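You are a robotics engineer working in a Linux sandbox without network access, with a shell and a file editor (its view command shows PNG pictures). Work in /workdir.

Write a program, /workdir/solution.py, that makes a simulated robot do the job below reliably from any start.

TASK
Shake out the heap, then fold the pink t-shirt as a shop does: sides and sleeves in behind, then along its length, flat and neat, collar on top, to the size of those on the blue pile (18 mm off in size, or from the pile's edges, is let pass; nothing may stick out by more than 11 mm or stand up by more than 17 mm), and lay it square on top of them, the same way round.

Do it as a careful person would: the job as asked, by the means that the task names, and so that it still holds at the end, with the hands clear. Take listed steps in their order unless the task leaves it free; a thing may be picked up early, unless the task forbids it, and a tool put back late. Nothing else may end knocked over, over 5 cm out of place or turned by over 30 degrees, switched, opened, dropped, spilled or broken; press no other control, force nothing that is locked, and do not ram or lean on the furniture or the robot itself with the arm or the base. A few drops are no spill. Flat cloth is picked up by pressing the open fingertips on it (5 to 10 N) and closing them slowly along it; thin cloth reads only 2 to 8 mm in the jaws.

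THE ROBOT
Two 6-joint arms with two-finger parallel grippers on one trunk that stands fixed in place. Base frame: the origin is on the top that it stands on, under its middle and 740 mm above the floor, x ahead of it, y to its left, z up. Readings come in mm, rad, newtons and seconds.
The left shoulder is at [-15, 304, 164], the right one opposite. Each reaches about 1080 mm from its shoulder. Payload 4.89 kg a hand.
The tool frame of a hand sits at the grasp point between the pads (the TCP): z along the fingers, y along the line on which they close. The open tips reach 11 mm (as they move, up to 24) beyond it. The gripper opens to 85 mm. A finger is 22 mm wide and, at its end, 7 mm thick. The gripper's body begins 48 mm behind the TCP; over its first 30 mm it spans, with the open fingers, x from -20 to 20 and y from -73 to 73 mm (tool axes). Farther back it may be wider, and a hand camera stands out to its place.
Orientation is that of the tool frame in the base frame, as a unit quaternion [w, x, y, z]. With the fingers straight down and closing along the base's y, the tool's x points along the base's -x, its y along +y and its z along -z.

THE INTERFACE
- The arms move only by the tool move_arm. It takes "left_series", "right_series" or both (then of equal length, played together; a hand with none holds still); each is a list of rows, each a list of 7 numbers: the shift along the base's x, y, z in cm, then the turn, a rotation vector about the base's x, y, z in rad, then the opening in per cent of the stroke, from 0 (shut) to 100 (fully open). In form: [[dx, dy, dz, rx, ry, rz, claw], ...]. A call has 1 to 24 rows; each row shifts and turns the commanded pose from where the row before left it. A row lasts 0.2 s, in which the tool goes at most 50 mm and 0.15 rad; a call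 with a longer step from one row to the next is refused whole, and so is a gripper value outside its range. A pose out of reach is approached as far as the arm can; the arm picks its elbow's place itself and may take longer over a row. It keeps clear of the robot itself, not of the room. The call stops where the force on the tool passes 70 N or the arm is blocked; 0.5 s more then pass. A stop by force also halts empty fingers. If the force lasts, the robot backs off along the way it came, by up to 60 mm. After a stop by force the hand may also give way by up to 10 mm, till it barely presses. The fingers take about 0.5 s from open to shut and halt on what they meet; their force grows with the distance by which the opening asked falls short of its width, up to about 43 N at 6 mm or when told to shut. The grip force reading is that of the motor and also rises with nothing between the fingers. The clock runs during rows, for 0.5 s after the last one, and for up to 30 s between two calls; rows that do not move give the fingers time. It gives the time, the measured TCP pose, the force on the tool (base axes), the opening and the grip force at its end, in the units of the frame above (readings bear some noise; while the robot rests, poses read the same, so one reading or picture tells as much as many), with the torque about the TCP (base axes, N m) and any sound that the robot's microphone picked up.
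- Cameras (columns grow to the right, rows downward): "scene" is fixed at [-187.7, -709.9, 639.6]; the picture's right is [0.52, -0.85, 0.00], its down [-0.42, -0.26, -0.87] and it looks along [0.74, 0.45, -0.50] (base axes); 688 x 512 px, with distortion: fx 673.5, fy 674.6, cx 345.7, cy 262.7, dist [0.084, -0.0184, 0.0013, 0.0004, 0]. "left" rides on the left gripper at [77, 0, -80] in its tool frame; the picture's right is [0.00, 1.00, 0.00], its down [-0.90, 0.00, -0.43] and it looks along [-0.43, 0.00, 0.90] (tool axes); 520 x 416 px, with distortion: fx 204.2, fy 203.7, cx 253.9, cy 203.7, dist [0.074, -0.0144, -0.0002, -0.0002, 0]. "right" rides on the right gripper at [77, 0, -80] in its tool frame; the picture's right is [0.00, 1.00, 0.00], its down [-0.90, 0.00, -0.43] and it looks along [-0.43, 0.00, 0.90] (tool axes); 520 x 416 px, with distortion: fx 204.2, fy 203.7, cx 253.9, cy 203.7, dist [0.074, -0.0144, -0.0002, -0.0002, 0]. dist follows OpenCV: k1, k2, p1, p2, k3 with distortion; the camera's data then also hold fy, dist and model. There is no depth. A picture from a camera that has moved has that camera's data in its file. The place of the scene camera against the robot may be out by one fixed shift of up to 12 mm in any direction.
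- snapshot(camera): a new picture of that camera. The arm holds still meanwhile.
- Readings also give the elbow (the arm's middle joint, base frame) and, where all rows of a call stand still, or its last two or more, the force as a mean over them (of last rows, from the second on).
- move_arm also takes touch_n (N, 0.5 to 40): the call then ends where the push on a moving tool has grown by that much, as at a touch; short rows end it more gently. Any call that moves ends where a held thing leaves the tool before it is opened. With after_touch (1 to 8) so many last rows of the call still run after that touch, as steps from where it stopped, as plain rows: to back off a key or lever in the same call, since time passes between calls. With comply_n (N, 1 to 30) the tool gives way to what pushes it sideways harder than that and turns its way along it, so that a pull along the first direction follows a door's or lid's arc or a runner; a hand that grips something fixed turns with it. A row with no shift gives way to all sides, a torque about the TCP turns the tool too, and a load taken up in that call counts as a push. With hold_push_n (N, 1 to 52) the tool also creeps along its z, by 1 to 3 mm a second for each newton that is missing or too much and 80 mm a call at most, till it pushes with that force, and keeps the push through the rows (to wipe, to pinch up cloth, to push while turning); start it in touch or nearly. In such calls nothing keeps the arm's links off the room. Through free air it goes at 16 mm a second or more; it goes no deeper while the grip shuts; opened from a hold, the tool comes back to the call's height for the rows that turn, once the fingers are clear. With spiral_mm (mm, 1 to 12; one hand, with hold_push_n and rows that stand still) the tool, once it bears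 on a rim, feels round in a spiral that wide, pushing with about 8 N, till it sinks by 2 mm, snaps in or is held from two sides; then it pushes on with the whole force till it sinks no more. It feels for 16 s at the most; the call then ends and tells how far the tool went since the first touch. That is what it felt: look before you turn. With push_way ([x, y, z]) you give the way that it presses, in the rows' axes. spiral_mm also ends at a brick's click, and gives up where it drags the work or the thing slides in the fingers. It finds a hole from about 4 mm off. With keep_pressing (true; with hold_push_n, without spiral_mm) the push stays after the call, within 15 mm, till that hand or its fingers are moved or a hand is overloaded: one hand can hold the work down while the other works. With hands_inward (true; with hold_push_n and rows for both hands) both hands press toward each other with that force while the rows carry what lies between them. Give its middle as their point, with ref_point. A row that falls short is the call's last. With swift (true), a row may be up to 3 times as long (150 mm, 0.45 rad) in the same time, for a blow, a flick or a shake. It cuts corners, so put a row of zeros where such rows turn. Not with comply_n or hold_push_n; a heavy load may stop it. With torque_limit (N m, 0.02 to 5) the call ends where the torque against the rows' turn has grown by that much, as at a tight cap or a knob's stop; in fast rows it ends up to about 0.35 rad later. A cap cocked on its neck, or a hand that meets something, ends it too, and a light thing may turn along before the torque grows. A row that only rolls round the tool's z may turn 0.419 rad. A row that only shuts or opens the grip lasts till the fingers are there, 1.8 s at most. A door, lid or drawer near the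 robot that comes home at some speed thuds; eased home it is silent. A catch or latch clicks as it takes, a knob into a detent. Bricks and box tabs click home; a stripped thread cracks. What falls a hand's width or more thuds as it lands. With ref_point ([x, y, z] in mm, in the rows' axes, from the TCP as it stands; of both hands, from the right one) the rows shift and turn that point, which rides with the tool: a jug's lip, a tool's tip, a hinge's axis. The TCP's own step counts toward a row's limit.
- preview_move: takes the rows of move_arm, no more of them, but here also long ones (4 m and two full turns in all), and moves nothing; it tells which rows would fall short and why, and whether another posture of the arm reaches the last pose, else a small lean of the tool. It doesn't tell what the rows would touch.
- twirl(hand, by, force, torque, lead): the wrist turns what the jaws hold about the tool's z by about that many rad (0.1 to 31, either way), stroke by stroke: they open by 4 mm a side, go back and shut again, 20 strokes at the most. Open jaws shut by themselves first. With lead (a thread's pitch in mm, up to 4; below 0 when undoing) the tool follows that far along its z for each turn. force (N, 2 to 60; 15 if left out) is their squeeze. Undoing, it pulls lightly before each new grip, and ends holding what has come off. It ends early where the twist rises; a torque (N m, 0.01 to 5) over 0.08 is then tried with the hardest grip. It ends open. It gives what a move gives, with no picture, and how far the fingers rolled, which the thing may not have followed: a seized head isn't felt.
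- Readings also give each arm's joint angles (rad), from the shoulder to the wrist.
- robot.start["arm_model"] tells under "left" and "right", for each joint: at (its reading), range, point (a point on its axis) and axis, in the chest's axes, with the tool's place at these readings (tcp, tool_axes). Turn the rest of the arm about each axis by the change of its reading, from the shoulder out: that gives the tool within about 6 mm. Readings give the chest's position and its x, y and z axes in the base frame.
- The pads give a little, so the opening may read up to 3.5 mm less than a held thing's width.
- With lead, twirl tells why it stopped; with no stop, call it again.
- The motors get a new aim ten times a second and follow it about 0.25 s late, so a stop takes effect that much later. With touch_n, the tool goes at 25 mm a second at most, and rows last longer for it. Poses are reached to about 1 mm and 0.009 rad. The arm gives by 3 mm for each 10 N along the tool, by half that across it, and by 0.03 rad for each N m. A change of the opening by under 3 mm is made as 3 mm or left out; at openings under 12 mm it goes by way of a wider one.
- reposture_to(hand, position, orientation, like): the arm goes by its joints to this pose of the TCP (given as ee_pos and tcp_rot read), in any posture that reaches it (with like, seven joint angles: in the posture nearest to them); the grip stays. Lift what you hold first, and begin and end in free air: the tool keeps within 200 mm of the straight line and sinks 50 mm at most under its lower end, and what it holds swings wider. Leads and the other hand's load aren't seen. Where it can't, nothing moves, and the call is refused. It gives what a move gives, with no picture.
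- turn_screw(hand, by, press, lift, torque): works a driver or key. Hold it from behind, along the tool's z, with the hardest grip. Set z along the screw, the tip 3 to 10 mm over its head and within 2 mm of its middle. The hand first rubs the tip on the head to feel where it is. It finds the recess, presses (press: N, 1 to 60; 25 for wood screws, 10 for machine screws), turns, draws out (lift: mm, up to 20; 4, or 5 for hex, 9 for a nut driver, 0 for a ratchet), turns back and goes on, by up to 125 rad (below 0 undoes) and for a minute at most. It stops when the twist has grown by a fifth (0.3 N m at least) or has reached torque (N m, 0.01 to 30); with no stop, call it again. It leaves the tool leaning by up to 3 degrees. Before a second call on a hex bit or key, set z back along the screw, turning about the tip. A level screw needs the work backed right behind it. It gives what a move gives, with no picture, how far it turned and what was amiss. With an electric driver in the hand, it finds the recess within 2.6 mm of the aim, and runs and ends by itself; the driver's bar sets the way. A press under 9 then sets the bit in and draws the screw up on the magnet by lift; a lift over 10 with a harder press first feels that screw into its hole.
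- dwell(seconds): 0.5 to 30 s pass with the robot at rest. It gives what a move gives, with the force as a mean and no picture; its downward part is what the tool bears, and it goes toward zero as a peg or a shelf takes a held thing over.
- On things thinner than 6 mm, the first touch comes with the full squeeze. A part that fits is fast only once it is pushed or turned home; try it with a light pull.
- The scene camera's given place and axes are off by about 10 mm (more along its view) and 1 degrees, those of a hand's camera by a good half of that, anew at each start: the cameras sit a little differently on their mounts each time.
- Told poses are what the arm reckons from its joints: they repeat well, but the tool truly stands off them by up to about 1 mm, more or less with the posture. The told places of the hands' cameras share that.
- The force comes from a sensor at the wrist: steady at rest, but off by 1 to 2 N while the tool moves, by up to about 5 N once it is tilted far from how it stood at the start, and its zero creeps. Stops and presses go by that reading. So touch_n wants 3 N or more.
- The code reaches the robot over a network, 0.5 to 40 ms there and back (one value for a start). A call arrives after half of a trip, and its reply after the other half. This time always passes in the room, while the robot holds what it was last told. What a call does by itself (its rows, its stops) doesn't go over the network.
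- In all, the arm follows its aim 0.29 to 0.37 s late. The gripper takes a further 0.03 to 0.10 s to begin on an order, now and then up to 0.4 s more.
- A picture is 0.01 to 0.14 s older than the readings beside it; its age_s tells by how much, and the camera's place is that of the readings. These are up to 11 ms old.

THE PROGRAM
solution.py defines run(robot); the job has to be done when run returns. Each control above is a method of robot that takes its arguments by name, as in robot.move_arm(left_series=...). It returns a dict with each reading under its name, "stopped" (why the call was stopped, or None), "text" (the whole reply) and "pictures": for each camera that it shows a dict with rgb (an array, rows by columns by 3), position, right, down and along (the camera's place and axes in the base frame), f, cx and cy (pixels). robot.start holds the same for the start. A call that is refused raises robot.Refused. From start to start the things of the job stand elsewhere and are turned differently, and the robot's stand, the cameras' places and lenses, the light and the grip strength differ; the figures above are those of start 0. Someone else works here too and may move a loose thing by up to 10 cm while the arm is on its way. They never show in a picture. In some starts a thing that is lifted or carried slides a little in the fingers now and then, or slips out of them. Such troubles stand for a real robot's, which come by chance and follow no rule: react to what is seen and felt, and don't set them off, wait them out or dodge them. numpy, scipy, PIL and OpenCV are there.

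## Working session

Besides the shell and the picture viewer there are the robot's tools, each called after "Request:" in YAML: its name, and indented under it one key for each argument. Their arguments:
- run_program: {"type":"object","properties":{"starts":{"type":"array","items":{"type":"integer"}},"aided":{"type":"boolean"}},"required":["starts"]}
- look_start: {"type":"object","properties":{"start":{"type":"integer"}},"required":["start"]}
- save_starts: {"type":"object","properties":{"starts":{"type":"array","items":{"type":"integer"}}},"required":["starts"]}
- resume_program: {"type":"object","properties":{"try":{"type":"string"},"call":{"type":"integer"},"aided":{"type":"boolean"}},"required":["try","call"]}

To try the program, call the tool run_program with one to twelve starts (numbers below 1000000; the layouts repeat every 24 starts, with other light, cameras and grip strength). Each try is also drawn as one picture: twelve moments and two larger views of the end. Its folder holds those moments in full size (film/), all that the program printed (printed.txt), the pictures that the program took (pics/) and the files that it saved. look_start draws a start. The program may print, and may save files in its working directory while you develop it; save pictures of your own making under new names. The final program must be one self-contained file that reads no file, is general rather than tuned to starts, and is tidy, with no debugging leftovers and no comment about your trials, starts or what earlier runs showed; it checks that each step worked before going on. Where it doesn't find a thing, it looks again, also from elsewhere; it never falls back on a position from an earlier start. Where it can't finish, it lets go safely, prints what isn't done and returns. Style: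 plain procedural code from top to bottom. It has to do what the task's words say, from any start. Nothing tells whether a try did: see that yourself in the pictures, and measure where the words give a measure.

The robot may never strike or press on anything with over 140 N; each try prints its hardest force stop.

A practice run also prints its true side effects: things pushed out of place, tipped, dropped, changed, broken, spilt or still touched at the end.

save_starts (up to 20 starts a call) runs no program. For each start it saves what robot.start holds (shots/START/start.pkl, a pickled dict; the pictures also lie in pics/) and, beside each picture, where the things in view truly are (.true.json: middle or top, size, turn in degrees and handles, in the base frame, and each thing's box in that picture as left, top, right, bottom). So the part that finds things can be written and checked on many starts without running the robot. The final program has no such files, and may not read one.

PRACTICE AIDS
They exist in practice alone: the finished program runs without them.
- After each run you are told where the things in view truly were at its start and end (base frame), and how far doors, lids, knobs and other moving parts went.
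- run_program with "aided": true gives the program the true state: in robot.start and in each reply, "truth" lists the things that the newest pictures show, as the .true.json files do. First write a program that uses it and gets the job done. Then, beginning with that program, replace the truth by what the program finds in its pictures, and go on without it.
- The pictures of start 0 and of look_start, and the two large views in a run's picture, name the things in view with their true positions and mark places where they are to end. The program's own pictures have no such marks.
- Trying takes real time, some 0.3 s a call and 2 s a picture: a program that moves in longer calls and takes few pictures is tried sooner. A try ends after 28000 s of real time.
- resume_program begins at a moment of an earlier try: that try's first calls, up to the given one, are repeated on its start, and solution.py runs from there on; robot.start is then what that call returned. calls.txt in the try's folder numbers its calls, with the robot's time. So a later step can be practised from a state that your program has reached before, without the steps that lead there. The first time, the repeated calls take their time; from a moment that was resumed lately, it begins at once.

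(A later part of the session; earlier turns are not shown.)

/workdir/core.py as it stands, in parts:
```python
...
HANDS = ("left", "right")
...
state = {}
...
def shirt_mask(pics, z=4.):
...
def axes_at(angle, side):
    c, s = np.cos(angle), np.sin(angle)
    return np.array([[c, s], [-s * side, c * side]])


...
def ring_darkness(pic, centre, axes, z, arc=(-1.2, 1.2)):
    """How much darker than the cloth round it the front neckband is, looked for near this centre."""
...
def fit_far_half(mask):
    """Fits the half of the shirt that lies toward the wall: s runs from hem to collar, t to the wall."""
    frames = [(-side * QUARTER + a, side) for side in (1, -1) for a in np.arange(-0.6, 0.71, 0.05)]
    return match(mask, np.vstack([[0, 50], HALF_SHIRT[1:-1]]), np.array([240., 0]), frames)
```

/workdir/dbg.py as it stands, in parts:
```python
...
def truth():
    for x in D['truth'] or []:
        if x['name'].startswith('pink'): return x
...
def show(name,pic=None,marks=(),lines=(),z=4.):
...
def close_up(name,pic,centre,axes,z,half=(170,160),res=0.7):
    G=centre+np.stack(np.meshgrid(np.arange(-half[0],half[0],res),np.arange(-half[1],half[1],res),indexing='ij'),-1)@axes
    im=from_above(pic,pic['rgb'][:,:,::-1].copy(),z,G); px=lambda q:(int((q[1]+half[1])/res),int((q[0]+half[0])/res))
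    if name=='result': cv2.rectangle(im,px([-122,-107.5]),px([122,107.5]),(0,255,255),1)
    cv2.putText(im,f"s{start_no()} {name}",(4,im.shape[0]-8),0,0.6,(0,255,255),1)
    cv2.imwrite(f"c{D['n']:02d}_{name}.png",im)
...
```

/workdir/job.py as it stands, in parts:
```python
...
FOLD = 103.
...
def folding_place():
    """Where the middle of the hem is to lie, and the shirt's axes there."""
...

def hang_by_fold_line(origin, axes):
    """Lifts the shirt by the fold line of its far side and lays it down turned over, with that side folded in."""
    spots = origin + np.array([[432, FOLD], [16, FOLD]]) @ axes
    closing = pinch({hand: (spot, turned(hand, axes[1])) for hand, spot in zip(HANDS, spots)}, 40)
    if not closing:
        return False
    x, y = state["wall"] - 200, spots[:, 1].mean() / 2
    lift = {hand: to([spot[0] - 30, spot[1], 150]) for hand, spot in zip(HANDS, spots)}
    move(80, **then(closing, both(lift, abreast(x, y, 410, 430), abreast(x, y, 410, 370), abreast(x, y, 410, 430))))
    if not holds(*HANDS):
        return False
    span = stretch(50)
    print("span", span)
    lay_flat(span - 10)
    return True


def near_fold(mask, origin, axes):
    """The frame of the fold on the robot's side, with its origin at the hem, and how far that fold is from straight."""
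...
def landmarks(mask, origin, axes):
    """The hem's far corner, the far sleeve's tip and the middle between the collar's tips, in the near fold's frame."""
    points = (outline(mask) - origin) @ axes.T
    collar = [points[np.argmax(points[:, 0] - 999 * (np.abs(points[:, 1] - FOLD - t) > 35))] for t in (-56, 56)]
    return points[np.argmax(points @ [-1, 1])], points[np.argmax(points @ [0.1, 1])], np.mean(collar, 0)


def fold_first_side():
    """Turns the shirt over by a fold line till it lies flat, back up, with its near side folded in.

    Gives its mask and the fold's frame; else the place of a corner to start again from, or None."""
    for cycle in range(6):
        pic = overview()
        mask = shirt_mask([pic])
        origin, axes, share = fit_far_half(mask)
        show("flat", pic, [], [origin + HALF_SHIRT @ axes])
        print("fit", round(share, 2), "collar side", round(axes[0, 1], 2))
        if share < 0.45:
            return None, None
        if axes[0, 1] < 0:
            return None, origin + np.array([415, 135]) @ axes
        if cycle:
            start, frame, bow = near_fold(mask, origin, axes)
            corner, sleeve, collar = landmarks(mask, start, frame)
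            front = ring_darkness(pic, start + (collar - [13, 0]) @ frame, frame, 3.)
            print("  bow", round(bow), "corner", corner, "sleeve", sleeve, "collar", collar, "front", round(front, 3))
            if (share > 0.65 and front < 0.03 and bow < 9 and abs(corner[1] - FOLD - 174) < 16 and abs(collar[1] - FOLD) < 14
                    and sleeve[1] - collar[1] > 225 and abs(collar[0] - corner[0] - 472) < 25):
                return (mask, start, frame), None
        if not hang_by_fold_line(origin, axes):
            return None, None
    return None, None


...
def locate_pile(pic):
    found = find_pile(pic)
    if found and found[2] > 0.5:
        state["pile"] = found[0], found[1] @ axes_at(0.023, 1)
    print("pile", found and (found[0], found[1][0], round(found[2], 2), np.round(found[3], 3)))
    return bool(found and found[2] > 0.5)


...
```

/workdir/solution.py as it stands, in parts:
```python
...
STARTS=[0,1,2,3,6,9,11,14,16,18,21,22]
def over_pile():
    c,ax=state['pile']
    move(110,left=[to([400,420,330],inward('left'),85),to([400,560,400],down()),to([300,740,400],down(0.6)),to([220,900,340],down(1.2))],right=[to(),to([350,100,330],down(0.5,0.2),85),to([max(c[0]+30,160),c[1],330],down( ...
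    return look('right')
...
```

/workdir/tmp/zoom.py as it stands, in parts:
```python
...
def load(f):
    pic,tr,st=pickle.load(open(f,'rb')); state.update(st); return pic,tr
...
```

```bash
cd /workdir; cat > tmp/a.py <<'E'
import sys,pickle; sys.path.insert(0,'/workdir')
from job import *
np.set_printoptions(precision=1,suppress=True,linewidth=200)
for f in ('024_start0/p22','024_start0/p23','013_start7/p14','013_start8/p14'):
    pic,tr,st=pickle.load(open(f'runs/{f}.pkl','rb')); state.update(st)
    mask=shirt_mask([pic]); o,ax,q=fit_far_half(mask)
    start,frame,bow=near_fold(mask,o,ax); corner,sleeve,collar=landmarks(mask,start,frame)
    t=[t for t in tr if t['name'].startswith('pink')][0]
    print(q,bow,corner,sleeve,collar,ring_darkness(pic, start + (collar - [13, 0]) @ frame, frame, 3.),(np.array(t['neck'][:2])-start)@frame.T)
P=pickle.load(open('tmp/piles.pkl','rb'))
Es={n:543 if n in(9,16,22,23) else 593 if n in (3,5,17,21) else 643 for n in range(24)}
for n in range(24):
    state['pile']=np.array(P[n][0][:2]),axes_at(P[n][1],1); state['wall']=Es[n]; print(n,folding_place()[0],end='; ')
pic=pickle.load(open('runs/012_start0/p05.pkl','rb'))[0]; state['mount']=pickle.load(open('runs/012_start0/p13.pkl','rb'))[2]['mount']; locate_pile(pic); print(state['pile'],np.degrees(np.arctan2(*state['pile'][1][0][::-1])))
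E
python3 tmp/a.py
```

```text
0.8307692307692308 2.1206135676134963 [-22.  277.8] [345.8 381.6] [474.2 107.8] 0.068665504 [462.3 110. ]
0.7230769230769231 1.4480490798211498 [-25.9 260.7] [343.  352.2] [469.6 115.4] 0.0364213 [456.9 120.2]
0.8153846153846154 16.258040499537973 [  6.1 262.1] [356.5 342.8] [471.9 100.4] 0.035662174 [459.5 100.1]
0.7384615384615385 6.172729257087793 [  4.9 261.5] [340.9 341.8] [469.4 105.4] 0.08785057 [454.6  97.1]
0 [ 383.7 -395. ]; 1 [ 383.7 -390. ]; 2 [ 383.7 -435. ]; 3 [ 352.7 -410. ]; 4 [ 383.7 -380. ]; 5 [ 352.7 -380. ]; 6 [ 383.7 -400. ]; 7 [ 383.7 -400. ]; 8 [ 383.7 -415. ]; 9 [ 321.7 -370. ]; 10 [ 383.7 -375. ]; 11 [ 383.7 -430. ]; 12 [ 383.7 -410. ]; 13 [ 383.7 -375. ]; 14 [ 383.7 -470. ]; 15 [ 383.7 -390. ]; 16 [ 321.7 -365. ]; 17 [ 352.7 -375. ]; 18 [ 383.7 -430. ]; 19 [ 383.7 -410. ]; 20 [ 383.7 -370. ]; 21 [ 352.7 -405. ]; 22 [ 321.7 -380. ]; 23 [ 321.7 -395. ]; pile (array([199.4, 181. ]), array([1. , 0.2]), np.float64(1.0), array([ 0.1,  0. , -0. , -0. ], dtype=float32))
(array([199.4, 181. ]), array([[ 1. ,  0.2],
       [-0.2,  1. ]])) 12.866628988420896
```

```bash
cd /workdir; python3 - <<'E'
s=open('job.py').read()
def sub(a,b,n=1):
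    global s
    assert s.count(a)>=1,a
    s=s.replace(a,b)
sub('''def hang_by_fold_line(origin, axes):''','''def hang_by_fold_line(spots, axes):''')
sub('''    spots = origin + np.array([[432, FOLD], [16, FOLD]]) @ axes
''','')
sub('''for hand, spot in zip(HANDS, spots)}, 40)''','''for hand, spot in zip(HANDS, spots)}, 34)''')
sub('''        if cycle:
            start''','''        spots = origin + np.array([[432, FOLD], [16, FOLD]]) @ axes
        if cycle:
            start''')
sub('''front = ring_darkness(pic, start + (collar - [13, 0]) @ frame, frame, 3.)''','''front = front_up(pic, start + (collar - [13, 0]) @ frame, frame)''')
sub('''round(front, 3))''','''front)''')
sub('''            if (share > 0.65 and front < 0.03 and bow < 9 and abs(corner[1] - FOLD - 174) < 16 and abs(collar[1] - FOLD) < 14
                    and sleeve[1] - collar[1] > 225 and abs(collar[0] - corner[0] - 472) < 25):
                return (mask, start, frame), None
        if not hang_by_fold_line(origin, axes):''','''            even = share > 0.65 and abs(collar[0] - corner[0] - 480) < 30 and sleeve[1] - collar[1] > 225
            if even and not front and bow < 9 and abs(corner[1] - FOLD - 174) < 19 and abs(collar[1] - FOLD) < 16:
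                return (mask, start, frame), None
            if even:
                spots = start + np.array([collar + [-39, FOLD], corner + [17, FOLD - 174]]) @ frame
        show("pick", pic, spots)
        if not hang_by_fold_line(spots, axes):''')
sub('''def fold_first_side():''','''def front_up(pic, centre, axes):
    return ring_darkness(pic, centre, axes, 3.) > 0.04


def fold_first_side():''')
open('job.py','w').write(s)
s=open('solution.py').read()
sub('def over_pile','''def true_front(pic,centre,axes):
    C,D_=np.array(truth()['own_corners'])[2:,:2]; f=bool((C-D_)@axes[1]>0)
    close_up('front' if f else 'back',pic,centre,axes,3,(110,110),1.)
    print('  ring',round(float(ring_darkness(pic,centre,axes,3.)),3),f); return f
job.front_up=true_front
def over_pile''')
open('solution.py','w').write(s)
E
python3 -c "
import sys; sys.path.insert(0,'/workdir')
import solution"
```

```text
(no output)
```

Request:
run_program:
  starts: [0,1,2,3,6,9,11,14,16,18,21,22]
  aided: true

```text
start 0: the program ran to its end; ended at 290 s after 129 calls; force stops 1, the hardest at 70 N; side effects: none; picture: runs/027_start0/film.png
truly, at the start (base frame, mm): pink t-shirt middle [429.0, -371.0, 35.0], its own corners (two of the hem, then the upper outer ends) [[349.0, -359.0, 2.0], [426.0, -348.0, 1.0], [435.0, -471.0, 1.0], [376.0, -292.0, 3.0]], the middle of its top edge [516.0, -432.0, 2.0], 17% lying open
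truly, at the end (base frame, mm): pink t-shirt middle [161.0, 141.0, 59.0], its own corners (two of the hem, then the upper outer ends) [[257.0, 264.0, 63.0], [302.0, 171.0, 55.0], [159.0, 123.0, 97.0], [125.0, 158.0, 56.0]], the middle of its top edge [237.0, 100.0, 76.0], 28% lying open; folded blue t-shirt middle [201.0, 184.0, 31.0], turned -77.0 degrees; folded blue t-shirt middle [211.0, 197.0, 10.0], turned -80.0 degrees
{'sleeve': 'tip', 'tilt': 0.0, 'wipe': 14.0, 'gap': 34.0}
calibration (1188, np.float64(0.2773216264706093))
wall 642.0
pile (array([199.5, 181. ]), array([1. , 0.2]), np.float64(1.0), array([ 0.1,  0. , -0. , -0. ], dtype=float32))
fit 0.78 collar side 0.97
96.6 ['stopped in row 5 (right hand): the force on the tool passed its limit at 70 N (the readings are from after the stop); the commanded pose is now the me']
fit 0.82 collar side 0.99
192.6 ["stopped in row 10 (right hand): the force on the tool changed by as much as was asked; the commanded pose now lies on the row's line, as far along as "]
span 449.4
fit 0.85 collar side 0.97
  ring 0.022 True
  bow 2 corner [-13.5 275.2] sleeve [348.8 367.8] collar [475.2 101.5] front True
span 460.0
fit 0.82 collar side 0.97
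  ring 0.019 False
  bow 2 corner [ -8.9 270.1] sleeve [354.4 359. ] collar [472.1  94.6] front False
strip [ 4.3  1.9 -0.   1.9  2.4] [205.7 211.6 211.1 208.6 208.2] top 27.0
leans 0 (0, -0.2)
pile (array([199.7, 181.1]), array([1. , 0.2]), np.float64(1.0), array([ 0.1,  0. , -0. , -0. ], dtype=float32))
packet [256.7 220.9] top 46.0
leans -0.12 (0, 0)
lay leans 0.3 0.15
True
result [-38.  -13.2] [266.3 216.7] 6.2 top 121.0

start 1: the program ran to its end; ended at 179 s after 71 calls; force stops 0; side effects: none; picture: runs/027_start1/film.png
truly, at the start (base frame, mm): pink t-shirt middle [393.0, -245.0, 35.0], its own corners (two of the hem, then the upper outer ends) [[313.0, -244.0, 2.0], [388.0, -223.0, 1.0], [414.0, -343.0, 1.0], [330.0, -175.0, 3.0]], the middle of its top edge [488.0, -294.0, 2.0], 17% lying open
truly, at the end (base frame, mm): pink t-shirt middle [355.0, -129.0, 5.0], its own corners (two of the hem, then the upper outer ends) [[604.0, -255.0, 2.0], [575.0, 87.0, 13.0], [211.0, 95.0, 1.0], [281.0, -406.0, 8.0]], the middle of its top edge [222.0, -141.0, 2.0], 87% lying open; folded blue t-shirt middle [205.0, 218.0, 31.0], turned -105.0 degrees; folded blue t-shirt middle [215.0, 218.0, 10.0], turned -108.0 degrees
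{'sleeve': 'middle', 'tilt': 0.0, 'wipe': 14.0, 'gap': 34.0}
calibration (1088, np.float64(0.27105012159179864))
wall 642.0
pile (array([204.2, 219.6]), array([ 1. , -0.3]), np.float64(1.0), array([ 0.1,  0. , -0. , -0. ], dtype=float32))
fit 0.54 collar side 0.87
97.6 ['stopped in row 10 (right hand): the held thing left the tool; the commanded pose is now the measured one']
fit 0.54 collar side -0.99

start 2: the program ran to its end; ended at 165 s after 70 calls; force stops 0; side effects: none; picture: runs/027_start2/film.png
truly, at the start (base frame, mm): pink t-shirt middle [400.0, -235.0, 35.0], its own corners (two of the hem, then the upper outer ends) [[319.0, -240.0, 2.0], [392.0, -213.0, 1.0], [428.0, -331.0, 1.0], [331.0, -170.0, 3.0]], the middle of its top edge [498.0, -275.0, 2.0], 17% lying open; folded blue t-shirt middle [196.0, 188.0, 31.0], turned -110.0 degrees; folded blue t-shirt middle [206.0, 190.0, 10.0], turned -112.0 degrees
truly, at the end (base frame, mm): pink t-shirt middle [305.0, -209.0, 8.0], its own corners (two of the hem, then the upper outer ends) [[285.0, 57.0, 7.0], [310.0, 30.0, 2.0], [444.0, -329.0, 1.0], [489.0, -274.0, 10.0]], the middle of its top edge [266.0, -432.0, 20.0], 48% lying open; folded blue t-shirt middle [196.0, 188.0, 31.0], turned -110.0 degrees; folded blue t-shirt middle [206.0, 190.0, 10.0], turned -112.0 degrees
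{'sleeve': 'tip', 'tilt': 0.35, 'wipe': 11.0, 'gap': 30.0}
calibration (1066, np.float64(0.2716320799274925))
wall 642.0
pile (array([193.6, 186.8]), array([ 0.9, -0.4]), np.float64(1.0), array([ 0.1,  0. , -0. , -0. ], dtype=float32))
fit 0.54 collar side 0.87
fit 0.77 collar side -0.95

start 3: the program ran to its end; ended at 249 s after 123 calls; force stops 0; side effects: none; picture: runs/027_start3/film.png
truly, at the start (base frame, mm): pink t-shirt middle [364.0, -376.0, 35.0], its own corners (two of the hem, then the upper outer ends) [[287.0, -352.0, 2.0], [365.0, -353.0, 1.0], [355.0, -476.0, 1.0], [324.0, -290.0, 3.0]], the middle of its top edge [441.0, -450.0, 2.0], 17% lying open
truly, at the end (base frame, mm): pink t-shirt middle [80.0, 159.0, 64.0], its own corners (two of the hem, then the upper outer ends) [[189.0, 234.0, 46.0], [201.0, 124.0, 43.0], [71.0, 145.0, 91.0], [80.0, 131.0, 69.0]], the middle of its top edge [139.0, 96.0, 75.0], 23% lying open; folded blue t-shirt middle [122.0, 183.0, 31.0], turned -92.0 degrees; folded blue t-shirt middle [131.0, 185.0, 10.0], turned -94.0 degrees
{'sleeve': 'tip', 'tilt': 0.0, 'wipe': 14.0, 'gap': 34.0}
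calibration (1138, np.float64(0.3432703029412352))
wall 594.0
pile (array([123.8, 182.2]), array([ 1., -0.]), np.float64(1.0), array([ 0.1,  0. , -0. , -0. ], dtype=float32))
fit 0.74 collar side 0.98
fit 0.86 collar side 0.96
170.3 ["stopped in row 10 (right hand): the force on the tool changed by as much as was asked; the commanded pose now lies on the row's line, as far along as "]
span 454.4
fit 0.68 collar side 0.96
  ring 0.061 False
  bow 2 corner [ -2.1 285.6] sleeve [347.8 355. ] collar [493. 114.] front False
strip [ 4.6  0.5 -0.2  0.6  3. ] [203.9 207.1 200.8 199.6 197. ] top 33.0
leans 0 (0, -0.2)
pile (array([123.1, 182.2]), array([ 1., -0.]), np.float64(1.0), array([ 0.1, -0. , -0. , -0. ], dtype=float32))
packet [258.7 209.9] top 46.0
leans -0.12 (0, 0)
lay leans 0.6 0.45
True
246.1 ['right hand out of reach, approached as far as the arm can: row 10 (row 10: the arm would meet the other arm; short by 19.0 mm and 0.052 rad)']
result [-29.1 -13.2] [233. 219.] 4.1 top 106.0

start 6: the program ran to its end; ended at 229 s after 89 calls; force stops 0; side effects: shirt is still touched; picture: runs/027_start6/film.png
truly, at the start (base frame, mm): pink t-shirt middle [405.0, -296.0, 35.0], its own corners (two of the hem, then the upper outer ends) [[330.0, -324.0, 2.0], [392.0, -277.0, 1.0], [460.0, -380.0, 1.0], [320.0, -254.0, 3.0]], the middle of its top edge [511.0, -307.0, 2.0], 17% lying open
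truly, at the end (base frame, mm): pink t-shirt middle [443.0, -107.0, 341.0], its own corners (two of the hem, then the upper outer ends) [[420.0, -338.0, 345.0], [413.0, -179.0, 261.0], [449.0, 162.0, 354.0], [429.0, -241.0, 201.0]], the middle of its top edge [419.0, 29.0, 253.0], 20% lying open
{'sleeve': 'middle', 'tilt': 0.0, 'wipe': 14.0, 'gap': 34.0}
calibration (1098, np.float64(0.2981974438137627))
wall 642.0
pile (array([216.4, 202.9]), array([0.9, 0.5]), np.float64(1.0), array([ 0.1,  0. , -0. ,  0. ], dtype=float32))
fit 0.54 collar side 0.89
span 460.0
fit 0.57 collar side 0.85
  ring 0.015 True
  bow 110 corner [149.1 385.7] sleeve [169.  388.7] collar [432.4  91.7] front True
span 460.0
fit 0.48 collar side 1.0
  ring -0.022 False
  bow 5 corner [ 77.1 253.1] sleeve [292.4 344.5] collar [460.1 109. ] front False
fit 0.48 collar side 0.93

start 9: the program ran to its end; ended at 76 s after 41 calls; force stops 0; side effects: none; picture: runs/027_start9/film.png
truly, at the start (base frame, mm): pink t-shirt middle [299.0, -353.0, 35.0], its own corners (two of the hem, then the upper outer ends) [[220.0, -335.0, 2.0], [298.0, -330.0, 1.0], [297.0, -453.0, 1.0], [252.0, -271.0, 3.0]], the middle of its top edge [380.0, -421.0, 2.0], 18% lying open
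truly, at the end (base frame, mm): pink t-shirt middle [246.0, -111.0, 8.0], its own corners (two of the hem, then the upper outer ends) [[193.0, 34.0, 3.0], [333.0, -61.0, 2.0], [210.0, -375.0, 1.0], [400.0, 89.0, 5.0]], the middle of its top edge [399.0, -197.0, 2.0], 60% lying open
{'sleeve': 'tip', 'tilt': 0.35, 'wipe': 11.0, 'gap': 30.0}
calibration (1152, np.float64(0.2981133315945499))
wall 544.0
pile (array([ 96.6, 198.5]), array([1. , 0.2]), np.float64(0.94), array([ 0.1, -0. , -0. ,  0. ], dtype=float32))
fit 0.46 collar side -0.99
74.1 ['left hand out of reach, approached as far as the arm can: row 6 (row 6: the arm would meet the other arm; short by 31.0 mm and 0.07 rad)']
shake failed

start 11: the program ran to its end; ended at 166 s after 71 calls; force stops 0; side effects: none; picture: runs/027_start11/film.png
truly, at the start (base frame, mm): pink t-shirt middle [415.0, -355.0, 35.0], its own corners (two of the hem, then the upper outer ends) [[340.0, -383.0, 2.0], [402.0, -336.0, 1.0], [470.0, -439.0, 1.0], [330.0, -312.0, 3.0]], the middle of its top edge [521.0, -366.0, 2.0], 18% lying open
truly, at the end (base frame, mm): pink t-shirt middle [304.0, -178.0, 9.0], its own corners (two of the hem, then the upper outer ends) [[228.0, -126.0, 2.0], [282.0, -408.0, 5.0], [358.0, -144.0, 1.0], [495.0, 13.0, 7.0]], the middle of its top edge [213.0, -17.0, 2.0], 45% lying open; folded blue t-shirt middle [185.0, 197.0, 31.0], turned -110.0 degrees; folded blue t-shirt middle [195.0, 199.0, 10.0], turned -113.0 degrees
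{'sleeve': 'tip', 'tilt': 0.0, 'wipe': 14.0, 'gap': 34.0}
calibration (1140, np.float64(0.2167455401421421))
wall 644.0
pile (array([184. , 196.8]), array([ 0.9, -0.4]), np.float64(1.0), array([ 0.1, -0. ,  0. , -0. ], dtype=float32))
fit 0.52 collar side 0.85
95.0 ['stopped in row 12 (left hand): the held thing left the tool; the commanded pose is now the measured one']
fit 0.45 collar side 0.88

start 14: the program ran to its end; ended at 195 s after 193 calls; force stops 0; side effects: none; picture: runs/027_start14/film.png
truly, at the start (base frame, mm): pink t-shirt middle [416.0, -316.0, 35.0], its own corners (two of the hem, then the upper outer ends) [[335.0, -315.0, 2.0], [410.0, -294.0, 1.0], [436.0, -414.0, 1.0], [352.0, -246.0, 3.0]], the middle of its top edge [510.0, -365.0, 2.0], 17% lying open; folded blue t-shirt middle [212.0, 79.0, 31.0], turned -80.0 degrees; folded blue t-shirt middle [223.0, 92.0, 10.0], turned -82.0 degrees
truly, at the end (base frame, mm): pink t-shirt middle [174.0, 77.0, 53.0], its own corners (two of the hem, then the upper outer ends) [[281.0, 155.0, 55.0], [284.0, 70.0, 49.0], [185.0, 132.0, 57.0], [184.0, 45.0, 50.0]], the middle of its top edge [283.0, 95.0, 70.0], 27% lying open; folded blue t-shirt middle [206.0, 85.0, 31.0], turned -78.0 degrees; folded blue t-shirt middle [220.0, 95.0, 10.0], turned -82.0 degrees
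{'sleeve': 'middle', 'tilt': 0.0, 'wipe': 14.0, 'gap': 34.0}
calibration (1160, np.float64(0.22576452839537353))
wall 644.0
pile (array([212. ,  77.8]), array([1. , 0.2]), np.float64(1.0), array([ 0.1,  0. , -0. , -0. ], dtype=float32))
fit 0.88 collar side 0.98
93.8 ["stopped in row 10 (right hand): the force on the tool changed by as much as was asked; the commanded pose now lies on the row's line, as far along as "]
span 449.8
fit 0.95 collar side 0.98
  ring 0.064 True
  bow 2 corner [-18.6 281.4] sleeve [346.8 378.5] collar [471.8 107.7] front True
span 460.0
fit 0.82 collar side 0.98
  ring 0.01 False
  bow 1 corner [-24.6 268.6] sleeve [336.  367.9] collar [466.7 103.9] front False
strip [4.3 1.1 1.9 3.6 2.8] [204.8 210.1 208.7 208.2 214. ] top 29.0
leans -0.24 (-0.08, -0.3)
pile (array([210.2,  80.7]), array([1. , 0.2]), np.float64(1.0), array([ 0.1,  0. , -0. , -0. ], dtype=float32))
packet [256. 216.] top 35.0
leans -0.12 (0, 0)
lay leans 0 0
True
result [-28.5   3.2] [234.7 214.4] 0.0 top 87.0

start 16: the program ran to its end; ended at 154 s after 67 calls; force stops 0; side effects: none; picture: runs/027_start16/film.png
truly, at the start (base frame, mm): pink t-shirt middle [261.0, -343.0, 35.0], its own corners (two of the hem, then the upper outer ends) [[185.0, -317.0, 2.0], [263.0, -320.0, 1.0], [249.0, -443.0, 1.0], [224.0, -257.0, 3.0]], the middle of its top edge [335.0, -420.0, 2.0], 17% lying open
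truly, at the end (base frame, mm): pink t-shirt middle [270.0, -176.0, 10.0], its own corners (two of the hem, then the upper outer ends) [[90.0, 57.0, 4.0], [433.0, 48.0, 7.0], [416.0, -328.0, 2.0], [314.0, -254.0, 1.0]], the middle of its top edge [202.0, -377.0, 12.0], 60% lying open
{'sleeve': 'tip', 'tilt': 0.35, 'wipe': 11.0, 'gap': 30.0}
calibration (986, np.float64(0.2571317983202826))
wall 544.0
pile (array([ 77.1, 204.3]), array([1. , 0.1]), np.float64(0.96), array([ 0.1, -0. ,  0. , -0. ], dtype=float32))
fit 0.45 collar side 0.87
fit 0.78 collar side -0.95

start 18: the program ran to its end; ended at 249 s after 152 calls; force stops 0; side effects: none; picture: runs/027_start18/film.png
truly, at the start (base frame, mm): pink t-shirt middle [379.0, -356.0, 35.0], its own corners (two of the hem, then the upper outer ends) [[299.0, -367.0, 2.0], [370.0, -335.0, 1.0], [414.0, -450.0, 1.0], [306.0, -296.0, 3.0]], the middle of its top edge [480.0, -390.0, 2.0], 17% lying open; folded blue t-shirt middle [216.0, 155.0, 31.0], turned -72.0 degrees; folded blue t-shirt middle [225.0, 169.0, 10.0], turned -74.0 degrees
truly, at the end (base frame, mm): pink t-shirt middle [183.0, 115.0, 63.0], its own corners (two of the hem, then the upper outer ends) [[265.0, 234.0, 50.0], [285.0, 162.0, 58.0], [183.0, 117.0, 105.0], [102.0, 179.0, 43.0]], the middle of its top edge [275.0, 95.0, 58.0], 24% lying open; folded blue t-shirt middle [216.0, 155.0, 31.0], turned -72.0 degrees; folded blue t-shirt middle [225.0, 169.0, 10.0], turned -74.0 degrees
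{'sleeve': 'tip', 'tilt': 0.0, 'wipe': 14.0, 'gap': 34.0}
calibration (994, np.float64(0.20950173688692075))
wall 644.0
pile (array([215.2, 154.6]), array([1. , 0.3]), np.float64(1.0), array([ 0.1, -0. , -0. , -0. ], dtype=float32))
fit 0.83 collar side 0.97
98.2 ["stopped in row 10 (right hand): the force on the tool changed by as much as was asked; the commanded pose now lies on the row's line, as far along as "]
span 443.1
fit 0.89 collar side 0.98
  ring 0.064 True
  bow 1 corner [-23.7 260.3] sleeve [336.5 377.1] collar [469.8 108. ] front True
span 460.0
fit 0.78 collar side 0.98
  ring 0.042 False
  bow 2 corner [-32.9 251.7] sleeve [340.7 364.5] collar [465.2  89.9] front False
span 460.0
fit 0.8 collar side 0.97
  ring 0.032 True
  bow 2 corner [-27.3 268.8] sleeve [344.1 366.2] collar [472.1  94.8] front True
span 460.0
fit 0.83 collar side 0.97
  ring -0.01 False
  bow 1 corner [-18.9 268.2] sleeve [352.9 364. ] collar [472.6  94.1] front False
strip [2.4 0.7 0.4 2.1 5.2] [188.8 203.3 210.1 209.2 206.7] top 28.0
leans -0.12 (0, -0.2)
pile (array([215. , 154.9]), array([1. , 0.3]), np.float64(1.0), array([0.1, 0. , 0. , 0. ], dtype=float32))
packet [258.2 214.1] top 41.0
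leans -0.12 (0, 0)
lay leans 0 0
True
result [-24.4 -12.6] [222.4 233.9] 3.7 top 111.0

start 21: the program ran to its end; ended at 183 s after 121 calls; force stops 0; side effects: none; picture: runs/027_start21/film.png
truly, at the start (base frame, mm): pink t-shirt middle [368.0, -331.0, 35.0], its own corners (two of the hem, then the upper outer ends) [[294.0, -299.0, 2.0], [372.0, -308.0, 1.0], [349.0, -430.0, 1.0], [337.0, -242.0, 3.0]], the middle of its top edge [436.0, -413.0, 2.0], 17% lying open; folded blue t-shirt middle [150.0, 191.0, 31.0], turned -96.0 degrees
truly, at the end (base frame, mm): pink t-shirt middle [124.0, 206.0, 59.0], its own corners (two of the hem, then the upper outer ends) [[230.0, 235.0, 50.0], [222.0, 150.0, 43.0], [160.0, 260.0, 68.0], [86.0, 172.0, 61.0]], the middle of its top edge [239.0, 196.0, 45.0], 24% lying open; folded blue t-shirt middle [150.0, 191.0, 31.0], turned -96.0 degrees; folded blue t-shirt middle [160.0, 188.0, 10.0], turned -99.0 degrees
{'sleeve': 'middle', 'tilt': 0.0, 'wipe': 14.0, 'gap': 34.0}
calibration (1076, np.float64(0.22878306977722218))
wall 594.0
pile (array([151.2, 190.9]), array([ 1. , -0.1]), np.float64(1.0), array([ 0.1, -0. , -0. , -0. ], dtype=float32))
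fit 0.82 collar side 0.96
88.0 ["stopped in row 10 (right hand): the force on the tool changed by as much as was asked; the commanded pose now lies on the row's line, as far along as "]
span 445.5
fit 0.86 collar side 0.98
  ring 0.05 True
  bow 2 corner [-26.5 269.2] sleeve [337.9 377.2] collar [470.6 106.3] front True
span 460.0
fit 0.8 collar side 0.98
  ring -0.002 False
  bow 2 corner [-22.5 263.3] sleeve [348.  364.6] collar [470.3  97. ] front False
strip [-3.2 -1.3 -0.2  1.8  1.4] [190.1 185.4 187.8 186.8 184.9] top 33.0
leans 0 (-0.15, -0.3)
pile (array([150.2, 190.9]), array([ 1. , -0.1]), np.float64(1.0), array([ 0.1, -0. , -0. , -0. ], dtype=float32))
packet [258.  193.9] top 48.0
leans -0.12 (0, 0)
lay leans 0.45 0.3
True
179.8 ['right hand out of reach, approached as far as the arm can: row 10 (row 10: the arm would meet the other arm; short by 8.0 mm and 0.017 rad)']
result [-13.4  13.7] [225.8 211.9] -5.9 top 87.0

start 22: the program ran to its end; ended at 138 s after 102 calls; force stops 0; side effects: none; picture: runs/027_start22/film.png
truly, at the start (base frame, mm): pink t-shirt middle [318.0, -286.0, 35.0], its own corners (two of the hem, then the upper outer ends) [[238.0, -272.0, 2.0], [316.0, -263.0, 1.0], [323.0, -386.0, 1.0], [266.0, -206.0, 3.0]], the middle of its top edge [404.0, -348.0, 2.0], 17% lying open
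truly, at the end (base frame, mm): pink t-shirt middle [248.0, -146.0, 7.0], its own corners (two of the hem, then the upper outer ends) [[347.0, -379.0, 10.0], [288.0, -400.0, 10.0], [281.0, -10.0, 10.0], [174.0, -45.0, 19.0]], the middle of its top edge [189.0, 65.0, 2.0], 52% lying open
{'sleeve': 'tip', 'tilt': 0.35, 'wipe': 11.0, 'gap': 30.0}
calibration (1106, np.float64(0.25474177864775527))
wall 544.0
pile (array([ 97. , 202.3]), array([1., 0.]), np.float64(1.0), array([ 0.1, -0. , -0. ,  0. ], dtype=float32))
fit 1.0 collar side 0.93
88.3 ["stopped in row 10 (right hand): the force on the tool changed by as much as was asked; the commanded pose now lies on the row's line, as far along as "]
span 453.4
fit 0.98 collar side 0.98
  ring 0.07 True
  bow 2 corner [-18.5 275.4] sleeve [340.8 372.1] collar [476.8 104.5] front True
span 460.0
fit 0.78 collar side 0.97
  ring 0.006 False
  bow 1 corner [-14.1 261.7] sleeve [344.4 352.9] collar [474.1  92.4] front False
strip [ 0.1  0.5  0.8  0.2 -0.4] [199.4 204.8 206.2 201.8 203.3] top 24.0
leans 0 (-0.25, -0.4)
138.3 ['the left forearm leant on something, up to 55 N', 'stopped in row 15 (left hand): the arm was blocked; the commanded pose is now the measured one']
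hem lost
```

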